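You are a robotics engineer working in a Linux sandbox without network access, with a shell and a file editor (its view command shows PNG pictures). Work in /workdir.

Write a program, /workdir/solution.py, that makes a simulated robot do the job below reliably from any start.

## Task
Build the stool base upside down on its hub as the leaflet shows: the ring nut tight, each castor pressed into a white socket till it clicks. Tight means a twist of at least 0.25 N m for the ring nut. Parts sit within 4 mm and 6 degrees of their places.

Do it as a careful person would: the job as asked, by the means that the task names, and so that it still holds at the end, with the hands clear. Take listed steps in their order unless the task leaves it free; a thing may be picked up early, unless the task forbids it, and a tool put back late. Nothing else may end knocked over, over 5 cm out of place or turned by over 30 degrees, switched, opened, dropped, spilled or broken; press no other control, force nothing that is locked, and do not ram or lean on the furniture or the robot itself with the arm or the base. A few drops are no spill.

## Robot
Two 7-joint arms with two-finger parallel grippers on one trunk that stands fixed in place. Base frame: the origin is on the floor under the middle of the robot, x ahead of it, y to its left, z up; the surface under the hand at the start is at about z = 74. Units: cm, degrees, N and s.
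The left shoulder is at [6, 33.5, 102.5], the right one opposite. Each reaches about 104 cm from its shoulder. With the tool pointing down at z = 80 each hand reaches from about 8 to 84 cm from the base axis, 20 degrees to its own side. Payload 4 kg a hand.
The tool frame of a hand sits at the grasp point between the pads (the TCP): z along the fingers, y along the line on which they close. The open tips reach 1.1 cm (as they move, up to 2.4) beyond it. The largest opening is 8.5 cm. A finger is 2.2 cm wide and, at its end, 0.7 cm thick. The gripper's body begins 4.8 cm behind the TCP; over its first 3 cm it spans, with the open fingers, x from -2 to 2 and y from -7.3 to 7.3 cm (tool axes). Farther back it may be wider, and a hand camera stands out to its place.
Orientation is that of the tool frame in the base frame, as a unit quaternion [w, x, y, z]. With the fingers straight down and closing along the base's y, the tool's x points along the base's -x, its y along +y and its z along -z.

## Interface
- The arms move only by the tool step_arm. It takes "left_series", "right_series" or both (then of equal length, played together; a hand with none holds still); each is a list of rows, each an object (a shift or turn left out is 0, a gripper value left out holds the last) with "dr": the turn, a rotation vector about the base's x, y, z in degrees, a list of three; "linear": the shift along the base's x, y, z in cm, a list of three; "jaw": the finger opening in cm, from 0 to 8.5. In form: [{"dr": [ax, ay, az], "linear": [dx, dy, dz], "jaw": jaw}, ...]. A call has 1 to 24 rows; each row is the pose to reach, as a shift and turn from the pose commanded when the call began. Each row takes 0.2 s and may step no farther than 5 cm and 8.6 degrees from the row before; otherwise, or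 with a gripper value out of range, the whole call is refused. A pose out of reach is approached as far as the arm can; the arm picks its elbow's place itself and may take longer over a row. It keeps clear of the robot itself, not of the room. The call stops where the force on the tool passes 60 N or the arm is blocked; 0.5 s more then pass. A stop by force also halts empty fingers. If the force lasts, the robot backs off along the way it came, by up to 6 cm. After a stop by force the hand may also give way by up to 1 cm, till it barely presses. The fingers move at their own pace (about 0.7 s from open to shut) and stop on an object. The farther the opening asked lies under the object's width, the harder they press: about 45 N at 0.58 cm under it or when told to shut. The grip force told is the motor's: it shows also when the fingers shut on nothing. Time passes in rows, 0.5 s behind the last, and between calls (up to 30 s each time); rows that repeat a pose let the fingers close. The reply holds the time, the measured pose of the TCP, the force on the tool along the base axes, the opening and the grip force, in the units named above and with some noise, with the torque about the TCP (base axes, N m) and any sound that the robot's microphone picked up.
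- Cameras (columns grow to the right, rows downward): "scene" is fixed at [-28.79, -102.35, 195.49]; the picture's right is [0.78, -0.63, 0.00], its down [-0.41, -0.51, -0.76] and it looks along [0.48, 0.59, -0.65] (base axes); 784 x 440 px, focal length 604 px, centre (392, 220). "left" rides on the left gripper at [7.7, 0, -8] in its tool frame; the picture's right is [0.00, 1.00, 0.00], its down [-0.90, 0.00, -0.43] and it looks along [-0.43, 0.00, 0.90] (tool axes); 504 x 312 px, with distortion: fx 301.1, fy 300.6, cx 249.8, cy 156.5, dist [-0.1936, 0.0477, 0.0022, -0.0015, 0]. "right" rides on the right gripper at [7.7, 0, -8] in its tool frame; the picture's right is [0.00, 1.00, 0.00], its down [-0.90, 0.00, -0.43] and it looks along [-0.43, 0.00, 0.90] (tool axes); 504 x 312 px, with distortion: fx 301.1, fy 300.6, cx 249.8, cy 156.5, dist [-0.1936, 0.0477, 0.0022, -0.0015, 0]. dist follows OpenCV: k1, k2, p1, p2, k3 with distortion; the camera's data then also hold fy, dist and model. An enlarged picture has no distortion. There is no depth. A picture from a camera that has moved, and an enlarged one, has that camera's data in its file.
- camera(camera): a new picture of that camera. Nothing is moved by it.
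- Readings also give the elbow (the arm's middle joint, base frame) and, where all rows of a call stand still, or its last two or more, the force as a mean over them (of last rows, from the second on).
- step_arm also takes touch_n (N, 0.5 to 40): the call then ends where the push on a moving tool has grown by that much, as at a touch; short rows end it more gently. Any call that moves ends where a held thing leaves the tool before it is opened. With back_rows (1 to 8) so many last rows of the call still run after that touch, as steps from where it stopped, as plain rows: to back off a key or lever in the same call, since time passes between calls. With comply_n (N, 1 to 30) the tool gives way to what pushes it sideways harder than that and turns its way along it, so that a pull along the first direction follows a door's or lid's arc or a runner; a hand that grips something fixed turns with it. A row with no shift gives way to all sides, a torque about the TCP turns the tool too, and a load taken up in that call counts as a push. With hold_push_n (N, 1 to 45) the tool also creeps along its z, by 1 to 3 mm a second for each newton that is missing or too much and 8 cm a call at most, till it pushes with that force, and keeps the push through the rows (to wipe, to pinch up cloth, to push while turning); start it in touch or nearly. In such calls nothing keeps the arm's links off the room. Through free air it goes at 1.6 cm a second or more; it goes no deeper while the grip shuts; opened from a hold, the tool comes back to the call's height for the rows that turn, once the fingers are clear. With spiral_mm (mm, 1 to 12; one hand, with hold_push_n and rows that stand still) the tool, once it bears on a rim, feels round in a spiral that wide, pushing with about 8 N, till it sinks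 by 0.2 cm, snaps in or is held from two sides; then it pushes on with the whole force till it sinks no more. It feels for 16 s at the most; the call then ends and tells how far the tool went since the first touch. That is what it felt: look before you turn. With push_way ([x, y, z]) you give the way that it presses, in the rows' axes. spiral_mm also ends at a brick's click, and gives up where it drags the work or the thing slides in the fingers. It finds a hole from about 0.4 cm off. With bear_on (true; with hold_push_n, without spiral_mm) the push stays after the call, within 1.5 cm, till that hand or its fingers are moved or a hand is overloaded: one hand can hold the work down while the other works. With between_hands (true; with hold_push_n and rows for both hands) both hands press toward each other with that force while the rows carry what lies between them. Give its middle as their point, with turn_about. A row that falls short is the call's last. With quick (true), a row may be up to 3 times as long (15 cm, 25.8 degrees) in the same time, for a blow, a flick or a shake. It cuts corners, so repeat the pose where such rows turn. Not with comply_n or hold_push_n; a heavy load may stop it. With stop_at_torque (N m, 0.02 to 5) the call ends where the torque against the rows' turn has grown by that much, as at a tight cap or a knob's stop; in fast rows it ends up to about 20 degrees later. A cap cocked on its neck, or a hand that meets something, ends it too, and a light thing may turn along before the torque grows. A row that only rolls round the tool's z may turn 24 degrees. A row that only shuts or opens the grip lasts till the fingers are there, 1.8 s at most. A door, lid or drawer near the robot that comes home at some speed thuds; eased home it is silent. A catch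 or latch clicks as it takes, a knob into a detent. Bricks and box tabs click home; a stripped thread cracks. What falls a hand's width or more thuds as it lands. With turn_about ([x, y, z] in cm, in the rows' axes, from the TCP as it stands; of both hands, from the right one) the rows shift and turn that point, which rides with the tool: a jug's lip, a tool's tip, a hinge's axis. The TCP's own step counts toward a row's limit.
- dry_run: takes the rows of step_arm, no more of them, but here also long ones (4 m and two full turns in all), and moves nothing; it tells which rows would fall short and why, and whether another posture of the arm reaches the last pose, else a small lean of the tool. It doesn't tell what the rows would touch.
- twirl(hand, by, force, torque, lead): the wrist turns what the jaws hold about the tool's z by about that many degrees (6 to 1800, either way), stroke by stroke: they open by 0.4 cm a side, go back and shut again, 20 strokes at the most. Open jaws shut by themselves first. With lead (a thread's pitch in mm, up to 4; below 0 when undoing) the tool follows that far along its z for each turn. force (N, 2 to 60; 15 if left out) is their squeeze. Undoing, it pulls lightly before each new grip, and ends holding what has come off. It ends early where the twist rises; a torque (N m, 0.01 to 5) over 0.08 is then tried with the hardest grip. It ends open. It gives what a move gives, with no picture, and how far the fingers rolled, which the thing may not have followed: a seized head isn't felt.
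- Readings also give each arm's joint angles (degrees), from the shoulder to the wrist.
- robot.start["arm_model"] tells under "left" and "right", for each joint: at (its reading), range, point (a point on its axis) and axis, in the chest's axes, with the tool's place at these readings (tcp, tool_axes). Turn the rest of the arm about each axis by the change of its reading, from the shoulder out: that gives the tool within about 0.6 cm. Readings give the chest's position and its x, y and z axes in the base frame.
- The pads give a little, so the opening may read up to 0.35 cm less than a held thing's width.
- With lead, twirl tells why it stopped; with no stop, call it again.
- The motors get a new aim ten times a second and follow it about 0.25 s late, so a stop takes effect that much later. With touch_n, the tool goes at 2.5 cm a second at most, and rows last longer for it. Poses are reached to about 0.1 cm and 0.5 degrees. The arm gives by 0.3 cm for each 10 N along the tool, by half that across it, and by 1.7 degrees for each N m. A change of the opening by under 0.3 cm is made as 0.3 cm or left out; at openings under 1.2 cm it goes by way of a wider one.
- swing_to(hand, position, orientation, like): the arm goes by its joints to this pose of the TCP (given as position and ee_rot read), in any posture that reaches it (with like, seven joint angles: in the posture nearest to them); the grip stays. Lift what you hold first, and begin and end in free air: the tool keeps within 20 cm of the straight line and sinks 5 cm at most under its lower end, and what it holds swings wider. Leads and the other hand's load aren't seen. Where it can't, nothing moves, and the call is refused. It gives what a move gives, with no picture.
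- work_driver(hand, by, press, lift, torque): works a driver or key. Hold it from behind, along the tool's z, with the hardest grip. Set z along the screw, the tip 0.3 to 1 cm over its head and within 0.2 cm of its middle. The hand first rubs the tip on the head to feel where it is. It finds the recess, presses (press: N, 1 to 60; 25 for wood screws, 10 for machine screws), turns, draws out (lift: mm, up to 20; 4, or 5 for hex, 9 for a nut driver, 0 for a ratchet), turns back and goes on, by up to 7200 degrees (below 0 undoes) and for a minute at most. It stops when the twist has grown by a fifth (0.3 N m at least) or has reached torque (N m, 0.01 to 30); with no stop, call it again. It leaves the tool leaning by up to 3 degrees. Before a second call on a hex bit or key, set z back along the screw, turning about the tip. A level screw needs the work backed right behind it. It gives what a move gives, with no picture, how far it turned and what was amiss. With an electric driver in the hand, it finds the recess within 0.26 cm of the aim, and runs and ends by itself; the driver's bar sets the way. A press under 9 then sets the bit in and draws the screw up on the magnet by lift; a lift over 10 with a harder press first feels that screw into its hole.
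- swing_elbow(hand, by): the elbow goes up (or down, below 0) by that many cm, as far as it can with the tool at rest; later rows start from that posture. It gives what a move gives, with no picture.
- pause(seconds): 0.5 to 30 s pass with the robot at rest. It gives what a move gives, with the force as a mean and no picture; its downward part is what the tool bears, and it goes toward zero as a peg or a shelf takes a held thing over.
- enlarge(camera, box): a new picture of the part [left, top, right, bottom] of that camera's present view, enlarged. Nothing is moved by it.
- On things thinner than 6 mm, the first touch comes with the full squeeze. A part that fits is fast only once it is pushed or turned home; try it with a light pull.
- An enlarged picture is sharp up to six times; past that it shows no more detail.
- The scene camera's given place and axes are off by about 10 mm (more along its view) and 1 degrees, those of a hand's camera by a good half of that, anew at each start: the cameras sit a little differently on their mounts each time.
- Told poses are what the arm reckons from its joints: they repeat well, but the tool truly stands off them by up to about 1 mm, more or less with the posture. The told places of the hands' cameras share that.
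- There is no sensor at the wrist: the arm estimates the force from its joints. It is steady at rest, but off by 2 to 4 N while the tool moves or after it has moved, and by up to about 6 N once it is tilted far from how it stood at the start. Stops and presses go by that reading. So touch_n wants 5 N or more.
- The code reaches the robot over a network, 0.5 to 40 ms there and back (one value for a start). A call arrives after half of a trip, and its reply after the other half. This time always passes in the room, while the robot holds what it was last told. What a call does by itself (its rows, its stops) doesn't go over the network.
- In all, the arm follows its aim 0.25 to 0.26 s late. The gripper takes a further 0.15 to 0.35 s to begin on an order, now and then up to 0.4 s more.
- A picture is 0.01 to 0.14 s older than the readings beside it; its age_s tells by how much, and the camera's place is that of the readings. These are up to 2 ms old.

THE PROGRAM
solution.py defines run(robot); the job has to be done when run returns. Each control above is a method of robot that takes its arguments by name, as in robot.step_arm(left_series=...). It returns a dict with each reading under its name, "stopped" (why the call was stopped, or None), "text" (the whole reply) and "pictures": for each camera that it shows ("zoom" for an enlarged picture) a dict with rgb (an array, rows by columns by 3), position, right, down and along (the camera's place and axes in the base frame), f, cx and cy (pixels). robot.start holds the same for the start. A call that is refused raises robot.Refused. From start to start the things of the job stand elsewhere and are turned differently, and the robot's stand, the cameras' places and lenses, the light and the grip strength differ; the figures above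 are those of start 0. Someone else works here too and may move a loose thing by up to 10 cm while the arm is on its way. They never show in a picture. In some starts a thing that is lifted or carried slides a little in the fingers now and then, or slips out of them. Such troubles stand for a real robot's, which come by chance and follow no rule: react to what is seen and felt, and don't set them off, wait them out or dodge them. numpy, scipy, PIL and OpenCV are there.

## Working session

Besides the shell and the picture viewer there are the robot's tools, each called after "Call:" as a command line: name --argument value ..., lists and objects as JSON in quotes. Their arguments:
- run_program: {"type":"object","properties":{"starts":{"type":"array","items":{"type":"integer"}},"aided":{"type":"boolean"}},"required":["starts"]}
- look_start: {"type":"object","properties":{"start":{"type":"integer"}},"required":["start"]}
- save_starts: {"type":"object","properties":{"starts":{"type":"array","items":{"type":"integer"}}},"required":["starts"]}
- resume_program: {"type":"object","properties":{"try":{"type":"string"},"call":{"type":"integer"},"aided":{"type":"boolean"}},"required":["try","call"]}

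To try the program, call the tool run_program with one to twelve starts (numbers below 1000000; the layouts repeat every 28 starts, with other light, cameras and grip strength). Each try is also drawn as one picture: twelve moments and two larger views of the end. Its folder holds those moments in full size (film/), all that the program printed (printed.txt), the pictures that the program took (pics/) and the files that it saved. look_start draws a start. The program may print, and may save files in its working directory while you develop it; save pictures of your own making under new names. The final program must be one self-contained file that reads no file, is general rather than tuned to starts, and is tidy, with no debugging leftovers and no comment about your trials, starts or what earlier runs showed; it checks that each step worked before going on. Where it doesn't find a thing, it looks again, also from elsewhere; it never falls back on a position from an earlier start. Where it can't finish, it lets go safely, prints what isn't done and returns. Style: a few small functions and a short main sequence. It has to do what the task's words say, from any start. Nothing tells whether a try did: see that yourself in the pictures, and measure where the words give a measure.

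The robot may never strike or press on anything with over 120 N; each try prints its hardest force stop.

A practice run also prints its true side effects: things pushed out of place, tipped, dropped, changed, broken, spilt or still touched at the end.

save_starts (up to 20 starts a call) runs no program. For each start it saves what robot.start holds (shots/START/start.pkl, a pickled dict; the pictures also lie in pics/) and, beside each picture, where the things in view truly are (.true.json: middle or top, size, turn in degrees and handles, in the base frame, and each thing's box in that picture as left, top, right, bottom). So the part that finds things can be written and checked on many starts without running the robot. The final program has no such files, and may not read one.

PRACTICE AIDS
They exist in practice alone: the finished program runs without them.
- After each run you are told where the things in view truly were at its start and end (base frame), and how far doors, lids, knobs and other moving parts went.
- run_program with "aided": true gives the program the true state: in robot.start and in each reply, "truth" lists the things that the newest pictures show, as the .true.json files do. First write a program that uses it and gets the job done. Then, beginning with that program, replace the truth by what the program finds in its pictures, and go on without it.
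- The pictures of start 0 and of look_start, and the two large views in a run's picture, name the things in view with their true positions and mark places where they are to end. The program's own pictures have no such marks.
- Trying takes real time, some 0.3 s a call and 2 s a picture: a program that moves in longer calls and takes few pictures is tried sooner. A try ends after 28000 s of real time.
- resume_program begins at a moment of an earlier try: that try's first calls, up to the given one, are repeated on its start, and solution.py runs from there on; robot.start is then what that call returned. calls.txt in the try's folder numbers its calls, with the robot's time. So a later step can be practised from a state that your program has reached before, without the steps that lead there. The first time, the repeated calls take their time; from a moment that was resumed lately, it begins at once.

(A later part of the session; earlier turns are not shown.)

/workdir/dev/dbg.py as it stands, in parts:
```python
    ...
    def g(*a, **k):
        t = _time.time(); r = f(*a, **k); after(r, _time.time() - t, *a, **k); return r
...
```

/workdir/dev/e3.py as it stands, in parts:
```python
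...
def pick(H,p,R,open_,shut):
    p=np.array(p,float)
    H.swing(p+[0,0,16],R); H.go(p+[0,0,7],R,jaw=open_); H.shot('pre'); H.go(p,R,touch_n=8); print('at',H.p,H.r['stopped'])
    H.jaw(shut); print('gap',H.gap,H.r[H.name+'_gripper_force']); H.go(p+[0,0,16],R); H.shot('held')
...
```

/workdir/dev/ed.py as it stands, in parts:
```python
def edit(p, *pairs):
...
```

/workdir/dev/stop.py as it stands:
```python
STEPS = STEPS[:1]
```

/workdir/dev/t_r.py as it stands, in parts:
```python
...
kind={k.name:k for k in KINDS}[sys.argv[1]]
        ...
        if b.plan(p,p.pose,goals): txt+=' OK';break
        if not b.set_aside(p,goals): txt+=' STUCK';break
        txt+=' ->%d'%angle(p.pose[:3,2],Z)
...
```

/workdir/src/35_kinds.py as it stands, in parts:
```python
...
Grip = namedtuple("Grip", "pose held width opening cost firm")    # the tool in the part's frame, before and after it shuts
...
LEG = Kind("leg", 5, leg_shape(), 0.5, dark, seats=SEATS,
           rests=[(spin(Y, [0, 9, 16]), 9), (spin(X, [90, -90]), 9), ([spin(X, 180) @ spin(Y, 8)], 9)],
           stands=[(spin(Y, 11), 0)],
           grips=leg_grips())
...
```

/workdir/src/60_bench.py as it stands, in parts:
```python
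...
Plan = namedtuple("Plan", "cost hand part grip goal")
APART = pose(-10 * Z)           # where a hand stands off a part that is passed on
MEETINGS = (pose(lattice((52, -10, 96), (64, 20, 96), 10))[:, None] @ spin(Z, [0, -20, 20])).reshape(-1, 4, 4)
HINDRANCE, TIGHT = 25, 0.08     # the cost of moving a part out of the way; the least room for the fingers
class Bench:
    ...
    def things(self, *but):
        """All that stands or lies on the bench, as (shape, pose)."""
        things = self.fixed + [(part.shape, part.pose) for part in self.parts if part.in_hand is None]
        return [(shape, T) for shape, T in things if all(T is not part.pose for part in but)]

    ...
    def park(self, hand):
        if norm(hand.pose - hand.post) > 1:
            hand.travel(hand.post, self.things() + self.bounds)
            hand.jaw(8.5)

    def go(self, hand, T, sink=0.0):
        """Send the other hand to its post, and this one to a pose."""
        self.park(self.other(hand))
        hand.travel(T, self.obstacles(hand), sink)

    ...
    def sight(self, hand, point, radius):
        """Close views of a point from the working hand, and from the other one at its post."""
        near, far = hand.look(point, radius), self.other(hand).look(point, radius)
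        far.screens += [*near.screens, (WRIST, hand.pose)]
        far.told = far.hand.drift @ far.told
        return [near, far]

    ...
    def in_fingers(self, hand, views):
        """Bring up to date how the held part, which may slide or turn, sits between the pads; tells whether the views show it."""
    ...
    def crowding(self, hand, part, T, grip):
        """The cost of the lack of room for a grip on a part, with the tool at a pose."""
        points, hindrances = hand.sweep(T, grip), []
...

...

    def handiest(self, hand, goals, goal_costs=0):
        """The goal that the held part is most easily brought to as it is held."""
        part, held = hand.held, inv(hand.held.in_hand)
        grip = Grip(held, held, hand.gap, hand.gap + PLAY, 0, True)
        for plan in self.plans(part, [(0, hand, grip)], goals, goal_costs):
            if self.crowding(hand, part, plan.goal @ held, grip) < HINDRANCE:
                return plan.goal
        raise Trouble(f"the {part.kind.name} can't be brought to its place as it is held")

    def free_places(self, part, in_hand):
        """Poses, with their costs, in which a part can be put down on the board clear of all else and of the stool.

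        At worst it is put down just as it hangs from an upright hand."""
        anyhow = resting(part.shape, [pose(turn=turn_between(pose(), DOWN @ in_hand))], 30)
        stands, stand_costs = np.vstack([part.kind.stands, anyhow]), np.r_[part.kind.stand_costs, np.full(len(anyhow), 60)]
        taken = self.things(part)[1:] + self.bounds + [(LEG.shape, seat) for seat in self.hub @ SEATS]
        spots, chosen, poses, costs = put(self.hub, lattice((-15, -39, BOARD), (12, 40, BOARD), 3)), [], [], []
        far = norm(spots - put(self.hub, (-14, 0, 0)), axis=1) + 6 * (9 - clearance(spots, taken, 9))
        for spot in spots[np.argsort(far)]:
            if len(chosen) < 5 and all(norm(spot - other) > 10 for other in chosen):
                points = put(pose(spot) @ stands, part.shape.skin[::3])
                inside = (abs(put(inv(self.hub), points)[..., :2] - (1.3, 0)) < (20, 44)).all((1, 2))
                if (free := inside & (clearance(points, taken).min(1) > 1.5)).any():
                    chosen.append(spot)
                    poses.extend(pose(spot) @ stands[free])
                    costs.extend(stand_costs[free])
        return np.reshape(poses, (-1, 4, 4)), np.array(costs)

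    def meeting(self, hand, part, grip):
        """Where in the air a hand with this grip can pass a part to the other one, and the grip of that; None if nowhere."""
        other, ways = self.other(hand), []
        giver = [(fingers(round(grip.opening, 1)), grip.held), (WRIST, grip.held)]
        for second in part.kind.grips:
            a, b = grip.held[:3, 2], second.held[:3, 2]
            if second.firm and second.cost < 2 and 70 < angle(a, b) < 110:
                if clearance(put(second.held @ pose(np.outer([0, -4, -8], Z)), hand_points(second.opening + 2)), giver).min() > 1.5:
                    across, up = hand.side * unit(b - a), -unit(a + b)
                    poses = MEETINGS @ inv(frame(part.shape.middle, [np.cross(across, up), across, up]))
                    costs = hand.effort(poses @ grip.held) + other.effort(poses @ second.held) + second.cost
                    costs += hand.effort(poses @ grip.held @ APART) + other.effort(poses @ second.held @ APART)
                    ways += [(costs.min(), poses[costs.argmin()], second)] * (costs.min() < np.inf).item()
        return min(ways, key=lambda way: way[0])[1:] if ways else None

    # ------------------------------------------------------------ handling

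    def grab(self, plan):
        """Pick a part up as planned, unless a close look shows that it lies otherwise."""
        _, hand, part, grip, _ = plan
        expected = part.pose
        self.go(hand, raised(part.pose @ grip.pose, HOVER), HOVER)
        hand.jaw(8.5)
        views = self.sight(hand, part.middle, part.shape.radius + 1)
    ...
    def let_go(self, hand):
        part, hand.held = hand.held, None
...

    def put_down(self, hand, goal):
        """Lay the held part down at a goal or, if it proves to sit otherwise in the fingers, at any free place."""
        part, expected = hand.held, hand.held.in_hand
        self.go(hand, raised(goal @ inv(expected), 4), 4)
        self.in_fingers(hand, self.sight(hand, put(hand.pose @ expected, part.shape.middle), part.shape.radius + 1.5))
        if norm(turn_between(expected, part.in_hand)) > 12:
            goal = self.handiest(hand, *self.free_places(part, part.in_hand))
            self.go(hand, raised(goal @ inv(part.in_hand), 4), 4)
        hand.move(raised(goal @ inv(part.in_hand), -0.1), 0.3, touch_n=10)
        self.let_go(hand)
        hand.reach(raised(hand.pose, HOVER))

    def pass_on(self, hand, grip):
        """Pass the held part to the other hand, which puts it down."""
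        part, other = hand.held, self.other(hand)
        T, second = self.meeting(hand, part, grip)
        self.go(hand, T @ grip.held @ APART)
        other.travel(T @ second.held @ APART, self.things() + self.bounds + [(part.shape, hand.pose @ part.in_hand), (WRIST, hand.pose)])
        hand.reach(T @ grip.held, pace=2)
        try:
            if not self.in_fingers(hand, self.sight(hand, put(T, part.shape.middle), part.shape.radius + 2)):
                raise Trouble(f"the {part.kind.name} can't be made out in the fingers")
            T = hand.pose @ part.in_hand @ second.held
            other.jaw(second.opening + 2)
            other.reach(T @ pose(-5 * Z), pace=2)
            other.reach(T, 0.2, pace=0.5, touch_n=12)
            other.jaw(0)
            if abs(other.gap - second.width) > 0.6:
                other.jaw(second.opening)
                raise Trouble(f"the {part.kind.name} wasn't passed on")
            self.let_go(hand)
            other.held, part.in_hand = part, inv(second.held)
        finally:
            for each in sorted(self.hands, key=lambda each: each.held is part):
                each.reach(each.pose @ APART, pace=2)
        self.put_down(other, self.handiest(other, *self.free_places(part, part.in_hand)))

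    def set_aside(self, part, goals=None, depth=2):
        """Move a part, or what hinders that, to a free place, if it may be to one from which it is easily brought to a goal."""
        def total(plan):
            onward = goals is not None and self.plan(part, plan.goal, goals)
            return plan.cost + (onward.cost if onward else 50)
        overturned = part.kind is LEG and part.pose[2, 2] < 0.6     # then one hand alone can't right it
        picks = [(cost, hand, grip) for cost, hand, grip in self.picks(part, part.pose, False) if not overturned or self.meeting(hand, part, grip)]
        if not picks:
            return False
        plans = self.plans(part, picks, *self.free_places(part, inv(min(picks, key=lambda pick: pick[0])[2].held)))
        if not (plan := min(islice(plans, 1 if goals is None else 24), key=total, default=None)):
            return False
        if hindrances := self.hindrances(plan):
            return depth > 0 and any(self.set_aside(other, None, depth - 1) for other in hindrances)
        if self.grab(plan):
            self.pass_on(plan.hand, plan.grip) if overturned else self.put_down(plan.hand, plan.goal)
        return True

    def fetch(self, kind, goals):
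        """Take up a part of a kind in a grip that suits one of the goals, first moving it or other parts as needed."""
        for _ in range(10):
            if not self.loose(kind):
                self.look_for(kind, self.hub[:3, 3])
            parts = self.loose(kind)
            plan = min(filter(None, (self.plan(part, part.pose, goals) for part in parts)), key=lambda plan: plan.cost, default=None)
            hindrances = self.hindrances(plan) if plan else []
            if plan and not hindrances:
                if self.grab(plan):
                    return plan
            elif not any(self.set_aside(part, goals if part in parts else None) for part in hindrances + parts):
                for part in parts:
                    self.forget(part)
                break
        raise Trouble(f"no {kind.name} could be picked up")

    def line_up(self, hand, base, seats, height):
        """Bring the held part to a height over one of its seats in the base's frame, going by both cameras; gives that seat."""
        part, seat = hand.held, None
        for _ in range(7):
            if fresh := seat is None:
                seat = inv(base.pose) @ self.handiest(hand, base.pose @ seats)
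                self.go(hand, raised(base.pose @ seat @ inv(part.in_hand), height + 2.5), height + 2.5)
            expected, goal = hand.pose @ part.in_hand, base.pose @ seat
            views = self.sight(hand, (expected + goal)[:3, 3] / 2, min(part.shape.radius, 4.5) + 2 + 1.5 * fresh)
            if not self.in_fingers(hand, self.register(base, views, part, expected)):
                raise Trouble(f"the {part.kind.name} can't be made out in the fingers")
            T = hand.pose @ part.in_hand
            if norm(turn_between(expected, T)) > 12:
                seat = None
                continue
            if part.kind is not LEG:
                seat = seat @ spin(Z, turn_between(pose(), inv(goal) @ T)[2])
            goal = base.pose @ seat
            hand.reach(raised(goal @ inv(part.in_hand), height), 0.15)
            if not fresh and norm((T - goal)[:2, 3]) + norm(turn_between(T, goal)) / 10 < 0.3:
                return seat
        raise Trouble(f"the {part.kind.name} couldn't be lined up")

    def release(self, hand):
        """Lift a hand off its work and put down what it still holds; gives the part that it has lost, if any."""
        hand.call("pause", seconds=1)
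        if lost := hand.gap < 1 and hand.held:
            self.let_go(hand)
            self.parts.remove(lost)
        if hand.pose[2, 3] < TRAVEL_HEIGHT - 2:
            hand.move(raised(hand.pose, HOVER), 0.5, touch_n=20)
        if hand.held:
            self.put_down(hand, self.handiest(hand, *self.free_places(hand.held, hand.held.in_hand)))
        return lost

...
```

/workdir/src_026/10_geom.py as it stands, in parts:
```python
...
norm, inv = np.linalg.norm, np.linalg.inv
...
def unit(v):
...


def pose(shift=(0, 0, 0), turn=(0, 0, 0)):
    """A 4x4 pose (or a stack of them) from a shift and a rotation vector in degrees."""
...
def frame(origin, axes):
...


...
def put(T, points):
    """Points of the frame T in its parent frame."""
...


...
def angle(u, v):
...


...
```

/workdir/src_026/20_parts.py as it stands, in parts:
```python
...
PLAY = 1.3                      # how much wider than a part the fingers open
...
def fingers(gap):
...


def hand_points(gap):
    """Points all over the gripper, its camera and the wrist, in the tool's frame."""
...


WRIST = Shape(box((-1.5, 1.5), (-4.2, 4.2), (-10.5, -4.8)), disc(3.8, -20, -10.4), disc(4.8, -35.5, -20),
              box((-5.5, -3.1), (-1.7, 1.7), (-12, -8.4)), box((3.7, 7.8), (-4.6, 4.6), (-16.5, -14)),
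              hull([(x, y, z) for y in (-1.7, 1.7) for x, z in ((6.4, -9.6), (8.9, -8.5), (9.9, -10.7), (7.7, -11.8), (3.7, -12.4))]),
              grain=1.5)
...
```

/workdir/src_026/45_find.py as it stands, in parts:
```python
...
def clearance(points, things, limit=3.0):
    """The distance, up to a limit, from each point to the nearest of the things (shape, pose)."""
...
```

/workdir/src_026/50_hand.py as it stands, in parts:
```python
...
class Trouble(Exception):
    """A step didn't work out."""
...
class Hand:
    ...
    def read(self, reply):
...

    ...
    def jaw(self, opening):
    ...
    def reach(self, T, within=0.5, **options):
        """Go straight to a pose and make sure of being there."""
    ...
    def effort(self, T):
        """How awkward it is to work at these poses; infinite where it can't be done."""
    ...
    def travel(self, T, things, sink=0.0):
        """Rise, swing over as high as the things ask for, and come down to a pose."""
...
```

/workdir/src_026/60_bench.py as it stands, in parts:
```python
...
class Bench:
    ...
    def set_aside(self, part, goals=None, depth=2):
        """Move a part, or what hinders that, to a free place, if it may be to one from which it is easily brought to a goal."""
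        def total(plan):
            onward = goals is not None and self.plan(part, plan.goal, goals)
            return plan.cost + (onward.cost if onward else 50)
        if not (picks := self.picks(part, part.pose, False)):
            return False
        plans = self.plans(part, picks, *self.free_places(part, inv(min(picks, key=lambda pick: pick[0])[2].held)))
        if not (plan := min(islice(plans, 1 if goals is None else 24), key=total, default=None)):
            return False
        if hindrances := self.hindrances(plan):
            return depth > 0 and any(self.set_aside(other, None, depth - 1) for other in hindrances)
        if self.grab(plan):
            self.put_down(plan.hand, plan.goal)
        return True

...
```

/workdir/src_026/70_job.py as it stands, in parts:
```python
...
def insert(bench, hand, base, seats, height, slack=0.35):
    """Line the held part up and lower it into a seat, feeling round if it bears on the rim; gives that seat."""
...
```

View /workdir/runs/028_start18/film.png

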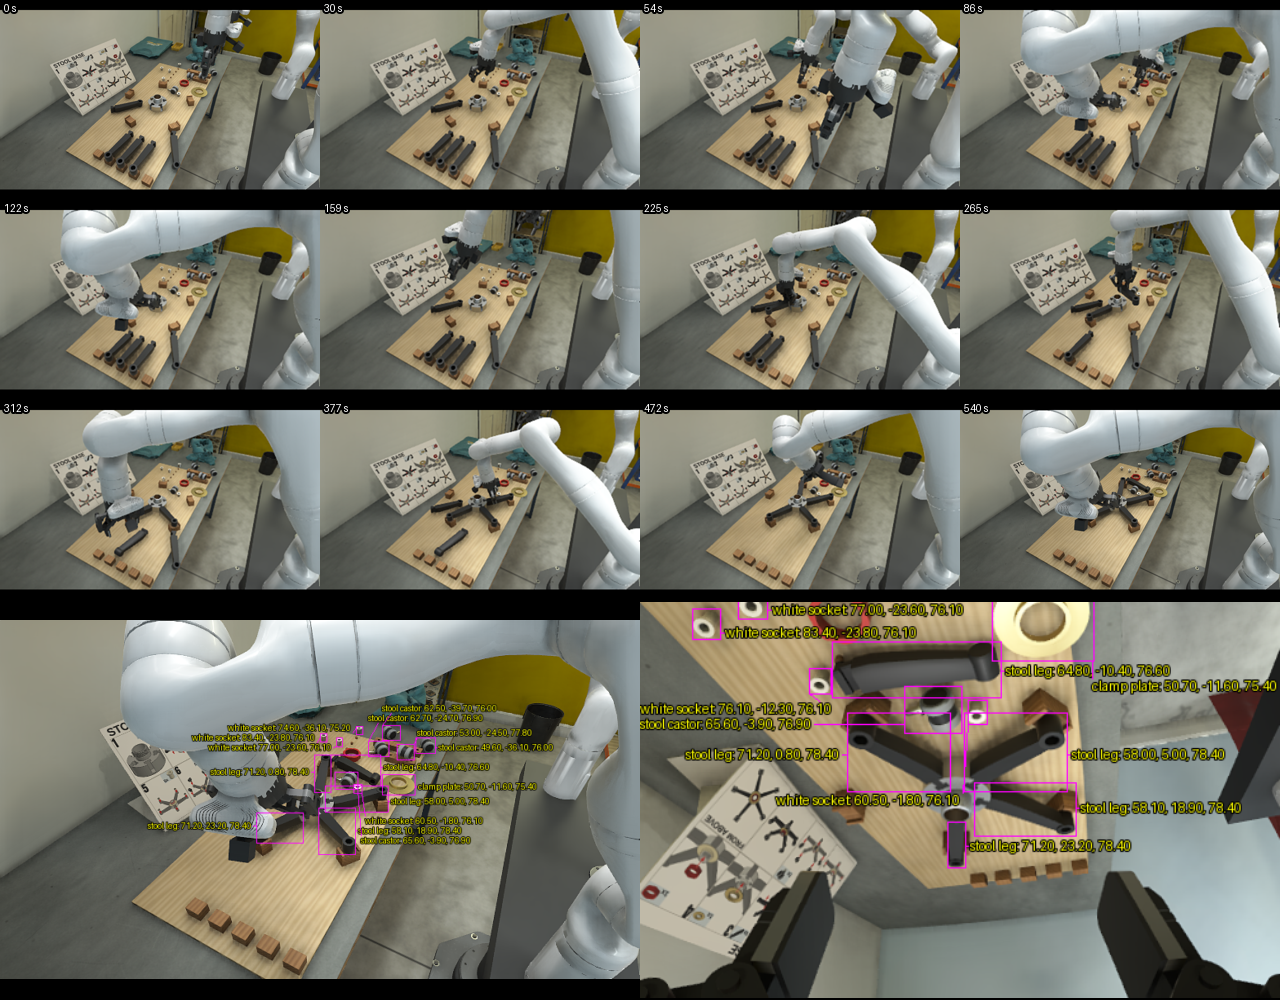

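```bash
cd /workdir && python3 - <<'EOF'
import sys
sys.path.insert(0,'dev')
from ed import edit
s=open('src/60_bench.py').read()
def rep(a,b,new):
    global s
    i=s.index(a); j=s.index(b,i); s=s[:i]+new+s[j:]
rep('    def handiest(self','    def free_places','''    def handiest(self, hand, goals, goal_costs=0):
        """The goal that the held part is most easily brought to as it is held, if any."""
        part, held = hand.held, inv(hand.held.in_hand)
        grip = Grip(held, held, hand.gap, hand.gap + PLAY, 0, True)
        plans = self.plans(part, [(0, hand, grip)], goals, goal_costs)
        return next((plan.goal for plan in plans if self.crowding(hand, part, plan.goal @ held, grip) < HINDRANCE), None)

''')
rep('    def meeting(self','    # ------------------------------------------------------------ handling','''    def place_for(self, hand):
        """A pose in which to put the held part down, with as much room as can be had."""
        for apart, margin in ((10, 1.5), (0.2, 0.8), (0.2, -1)):
            if (goal := self.handiest(hand, *self.free_places(hand.held, hand.held.in_hand, apart, margin))) is not None:
                return goal
        raise Trouble(f"there is no place for the {hand.held.kind.name}")

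    def meeting(self, hand, part, grip, second):
        """The cost, and the part's pose in the air, for passing it from a hand with one grip to the other with a second."""
        a, b, other = grip.held[:3, 2], second.held[:3, 2], self.other(hand)
        giver = [(fingers(round(grip.opening, 1)), grip.held), (WRIST, grip.held)]
        taker = put(second.held @ pose(np.outer([0, -4, -8], Z)), hand_points(second.opening + 2))
        if not 70 < angle(a, b) < 110 or clearance(taker, giver).min() < 1.5:
            return np.inf, None
        across, up = hand.side * unit(b - a), -unit(a + b)
        poses = MEETINGS @ inv(frame(part.shape.middle, [np.cross(across, up), across, up]))
        costs = sum(hand.effort(poses @ grip.held @ off) + other.effort(poses @ second.held @ off) for off in (pose(), APART))
        return costs.min() + second.cost, poses[costs.argmin()]

    def relay(self, legs, goals):
        """For an overturned leg, which no hand can right by itself: the plans of the hand that lifts it and of the one that takes it."""
        for leg in legs:
            for cost, hand, grip in sorted(self.picks(leg, leg.pose, False), key=lambda pick: pick[0])[:30]:
                seconds = [(self.meeting(hand, leg, grip, second)[0], self.other(hand), second) for second in LEG.grips if second.firm and second.cost < 3]
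                plan = next(self.plans(leg, seconds, goals), None)
                if plan and cost + plan.cost < HINDRANCE:
                    return Plan(cost, hand, leg, grip, self.meeting(hand, leg, grip, plan.grip)[1]), plan

''')
rep('    def pass_on(self','    def set_aside','''    def pass_on(self, giver, taker):
        """Pass the held part from one hand to the other, as their plans say."""
        (_, hand, part, grip, T), (_, other, _, second, _) = giver, taker
        self.go(hand, T @ grip.held @ APART)
        other.travel(T @ second.held @ APART, self.things() + self.bounds + [(part.shape, hand.pose @ part.in_hand), (WRIST, hand.pose)])
        hand.reach(T @ grip.held, pace=2)
        try:
            if not self.in_fingers(hand, self.sight(hand, put(T, part.shape.middle), part.shape.radius + 2)):
                raise Trouble(f"the {part.kind.name} can't be made out in the fingers")
            T = hand.pose @ part.in_hand @ second.held
            other.jaw(second.opening + 2)
            other.reach(T @ pose(-5 * Z), pace=2)
            other.reach(T, 0.2, pace=0.5, touch_n=12)
            other.jaw(0)
            if abs(other.gap - second.width) > 0.6:
                other.jaw(second.opening)
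                raise Trouble(f"the {part.kind.name} wasn't passed on")
            self.let_go(hand)
            other.held, part.in_hand = part, inv(second.held)
        finally:
            for each in sorted(self.hands, key=lambda each: each.held is part):
                each.reach(each.pose @ APART, pace=2)

''')
open('src/60_bench.py','w').write(s)
edit('src/60_bench.py',
 ("def free_places(self, part, in_hand):", "def free_places(self, part, in_hand, apart=10, margin=1.5):"),
 ("if len(chosen) < 5 and all(norm(spot - other) > 10 for other in chosen):", "if len(chosen) * apart < 50 and all(norm(spot - other) > apart for other in chosen):"),
 ("(clearance(points, taken).min(1) > 1.5)", "(clearance(points, taken).min(1) > margin)"),
 ("goal = self.handiest(hand, *self.free_places(part, part.in_hand))", "goal = self.place_for(hand)"),
 ("self.put_down(hand, self.handiest(hand, *self.free_places(hand.held, hand.held.in_hand)))", "self.put_down(hand, self.place_for(hand))"),
 ('''        overturned = part.kind is LEG and part.pose[2, 2] < 0.6     # then one hand alone can't right it
        picks = [(cost, hand, grip) for cost, hand, grip in self.picks(part, part.pose, False) if not overturned or self.meeting(hand, part, grip)]
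        if not picks:
''','''        if not (picks := self.picks(part, part.pose, False)):
'''),
 ("            self.pass_on(plan.hand, plan.grip) if overturned else self.put_down(plan.hand, plan.goal)\n", "            self.put_down(plan.hand, plan.goal)\n"),
 ('''            elif not any(self.set_aside(part, goals if part in parts''','''            elif relay := not plan and self.relay([part for part in parts if kind is LEG and part.pose[2, 2] < 0.6], goals):
                if self.grab(relay[0]):
                    self.pass_on(*relay)
                    return relay[1]
            elif not any(self.set_aside(part, goals if part in parts'''),
 ('''                seat = inv(base.pose) @ self.handiest(hand, base.pose @ seats)
''','''                if (goal := self.handiest(hand, base.pose @ seats)) is None:
                    raise Trouble(f"the {part.kind.name} can't be brought to its place as it is held")
                seat = inv(base.pose) @ goal
'''),
 ('''            hand.travel(hand.post, self.things() + self.bounds)
            hand.jaw(8.5)
''','''            hand.travel(hand.post, self.things() + self.bounds)
        if not hand.held:
            hand.jaw(8.5)
'''))
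EOF
bash build.sh dev/dbg.py dev/stop.py; cd dev; python3 - <<'EOF'
s=open('t_r.py').read()
s=s.replace("        if not b.set_aside(p,goals)","        if kind is LEG and p.pose[2,2]<.6 and (r:=b.relay([p],goals)):\n            A,B=r;h=B.hand;p.in_hand=inv(B.grip.held);h.held=p;h.gap=3;t1=time.time();g=b.place_for(h);txt+=' OK relay %s %.1f %.1f %s place %s %.0f %.0fs'%(A.hand.name,A.cost,B.cost,put(A.goal,p.shape.middle),g[:3,3],angle(g[:3,2],Z),time.time()-t1);h.held=None;h.gap=8.5;break\n        if not b.set_aside(p,goals)")
open('t_r.py','w').write(s)
EOF
timeout 500 python3 t_r.py leg 1 30 | grep -v "^leg 0"
```

```text
ok 4.6s
leg 1 [  1. -22.]  OK relay right 0.3 6.0 [52.  0. 96.] place [58.54 14.56 78.96] 11 0s 1s
leg 1 [-12.  23.]  OK relay left 0.3 5.3 [52. 10. 96.] place [ 49.93 -18.92  78.96] 11 0s 0s
leg 2 [  1. -28.]  OK relay right 0.3 6.1 [ 52. -10.  96.] place [50.01 23.08 78.96] 11 0s 0s
leg 2 [-15.  29.]  OK relay left 0.3 5.3 [ 52. -10.  96.] place [ 49.93 -18.92  78.96] 11 0s 0s
leg 3 [ -2. -28.]  ->180 OK relay left 2.0 9.9 [ 52. -10.  96.] place [ 54.2  -26.3   78.96] 11 0s 2s
leg 3 [ 9. 32.]  OK relay left 4.7 10.2 [ 52. -10.  96.] place [ 54.2  -26.3   78.96] 11 0s 1s
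leg 3 [ 5. 29.]  ->180 OK relay left 1.9 11.9 [ 52. -10.  96.] place [ 54.2  -26.3   78.96] 11 0s 4s
leg 3 [ 11. -35.]  OK relay right 3.8 9.5 [ 52. -10.  96.] place [58.54 14.56 78.96] 11 0s 1s
leg 3 [ 13. -21.]  ->165 OK relay right 1.6 10.4 [ 52. -10.  96.] place [62.8  15.7  78.96] 11 0s 2s
leg 1 [-12.  24.]  OK relay left 0.3 4.4 [52. 10. 96.] place [ 49.93 -18.92  78.96] 11 0s 0s
leg 2 [12. 24.]  OK relay left 0.8 6.5 [ 52. -10.  96.] place [ 54.2  -26.3   78.96] 11 0s 0s
leg 3 [ 12. -26.]  OK relay right 3.7 8.3 [ 52. -10.  96.] place [58.54 14.56 78.96] 11 0s 1s
leg 1 [ 15. -45.]  STUCK 0s
leg 3 [-11.  23.]  ->180 ->180 ->180 ->180 8s
leg 1 [13. 10.]  STUCK 0s
leg 2 [-6. 27.]  OK relay left 0.3 4.4 [ 52. -10.  96.] place [ 49.93 -18.92  78.96] 11 0s 0s
leg 1 [10.  7.]  OK relay left 2.5 6.4 [ 62. -10.  96.] place [ 54.2  -26.3   78.96] 11 0s 0s
leg 3 [-12. -50.]  ->180 OK relay left 2.0 11.9 [ 52. -10.  96.] place [ 54.2  -26.3   78.96] 11 0s 2s
leg 3 [-17.  45.]  ->165 ->180 OK relay left 1.9 9.9 [ 52. -10.  96.] place [ 54.2  -26.3   78.96] 11 0s 3s
leg 3 [-17.  19.]  ->180 OK relay right 2.4 10.3 [ 52. -10.  96.] place [58.54 14.56 78.96] 11 0s 3s
leg 3 [-23. -45.]  ->180 OK relay left 2.0 9.9 [ 52. -10.  96.] place [ 54.2  -26.3   78.96] 11 0s 2s
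```

Call:
resume_program --try "026_start18" --call 339 --aided true

```text
start 18: the program ran to its end; ended at 555 s after 85 calls; force stops 0; side effects: none; picture: runs/029_start18/film.png
truly, at the start (base frame, cm): stool leg middle [46.7, 34.7, 76.6], turned 117.0 degrees; white socket middle [83.4, -23.8, 76.1], turned -81.0 degrees; stool leg middle [56.3, 44.8, 77.8], turned 90.0 degrees; white socket middle [76.1, -12.3, 76.1], turned -140.0 degrees; stool leg middle [62.4, 44.8, 77.8], turned 90.0 degrees; white socket middle [77.0, -23.6, 76.1], turned 14.0 degrees; stool leg middle [68.5, 44.8, 77.8], turned 90.0 degrees; white socket middle [60.5, -1.8, 76.1], turned -17.0 degrees; stool leg middle [81.4, 21.8, 76.8], turned -132.0 degrees; white socket middle [74.6, -36.1, 75.2], turned -21.0 degrees; clamp plate middle [50.7, -11.6, 75.4], turned -156.0 degrees; stool castor middle [53.0, -24.5, 77.8], turned 77.0 degrees; stool castor middle [65.6, -3.9, 76.9], turned -175.0 degrees; stool castor middle [49.6, -36.1, 76.0], turned -146.0 degrees; stool castor middle [61.2, -22.5, 76.9], turned -87.0 degrees; stool castor middle [62.5, -39.7, 76.0], turned 55.0 degrees
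truly, at the end (base frame, cm): stool leg middle [58.0, 5.0, 78.4], turned -144.0 degrees; white socket middle [83.4, -23.8, 76.1], turned -81.0 degrees; stool leg middle [71.2, 23.2, 78.4], turned 72.0 degrees; white socket middle [76.1, -12.3, 76.1], turned -140.0 degrees; stool leg middle [58.1, 18.9, 78.4], turned 144.0 degrees; white socket middle [77.0, -23.6, 76.1], turned 14.0 degrees; stool leg middle [79.3, 12.0, 78.4], turned 0.0 degrees; white socket middle [60.5, -1.8, 76.1], turned -17.0 degrees; stool leg middle [71.2, 0.8, 78.4], turned -72.0 degrees; white socket middle [74.6, -36.1, 75.2], turned -21.0 degrees; clamp plate middle [50.7, -11.6, 75.4], turned -156.0 degrees; stool castor middle [53.0, -24.5, 77.8], turned 77.0 degrees; stool castor middle [65.6, -3.9, 76.9], turned -175.0 degrees; stool castor middle [49.6, -36.1, 76.0], turned -146.0 degrees; stool castor middle [61.2, -22.5, 76.9], turned -87.0 degrees; stool castor middle [62.5, -39.7, 76.0], turned 55.0 degrees
[417 534s] The stool base is built.
[422 555s 132] end [0, 0, 5, 0, 0] aside None presses None
```

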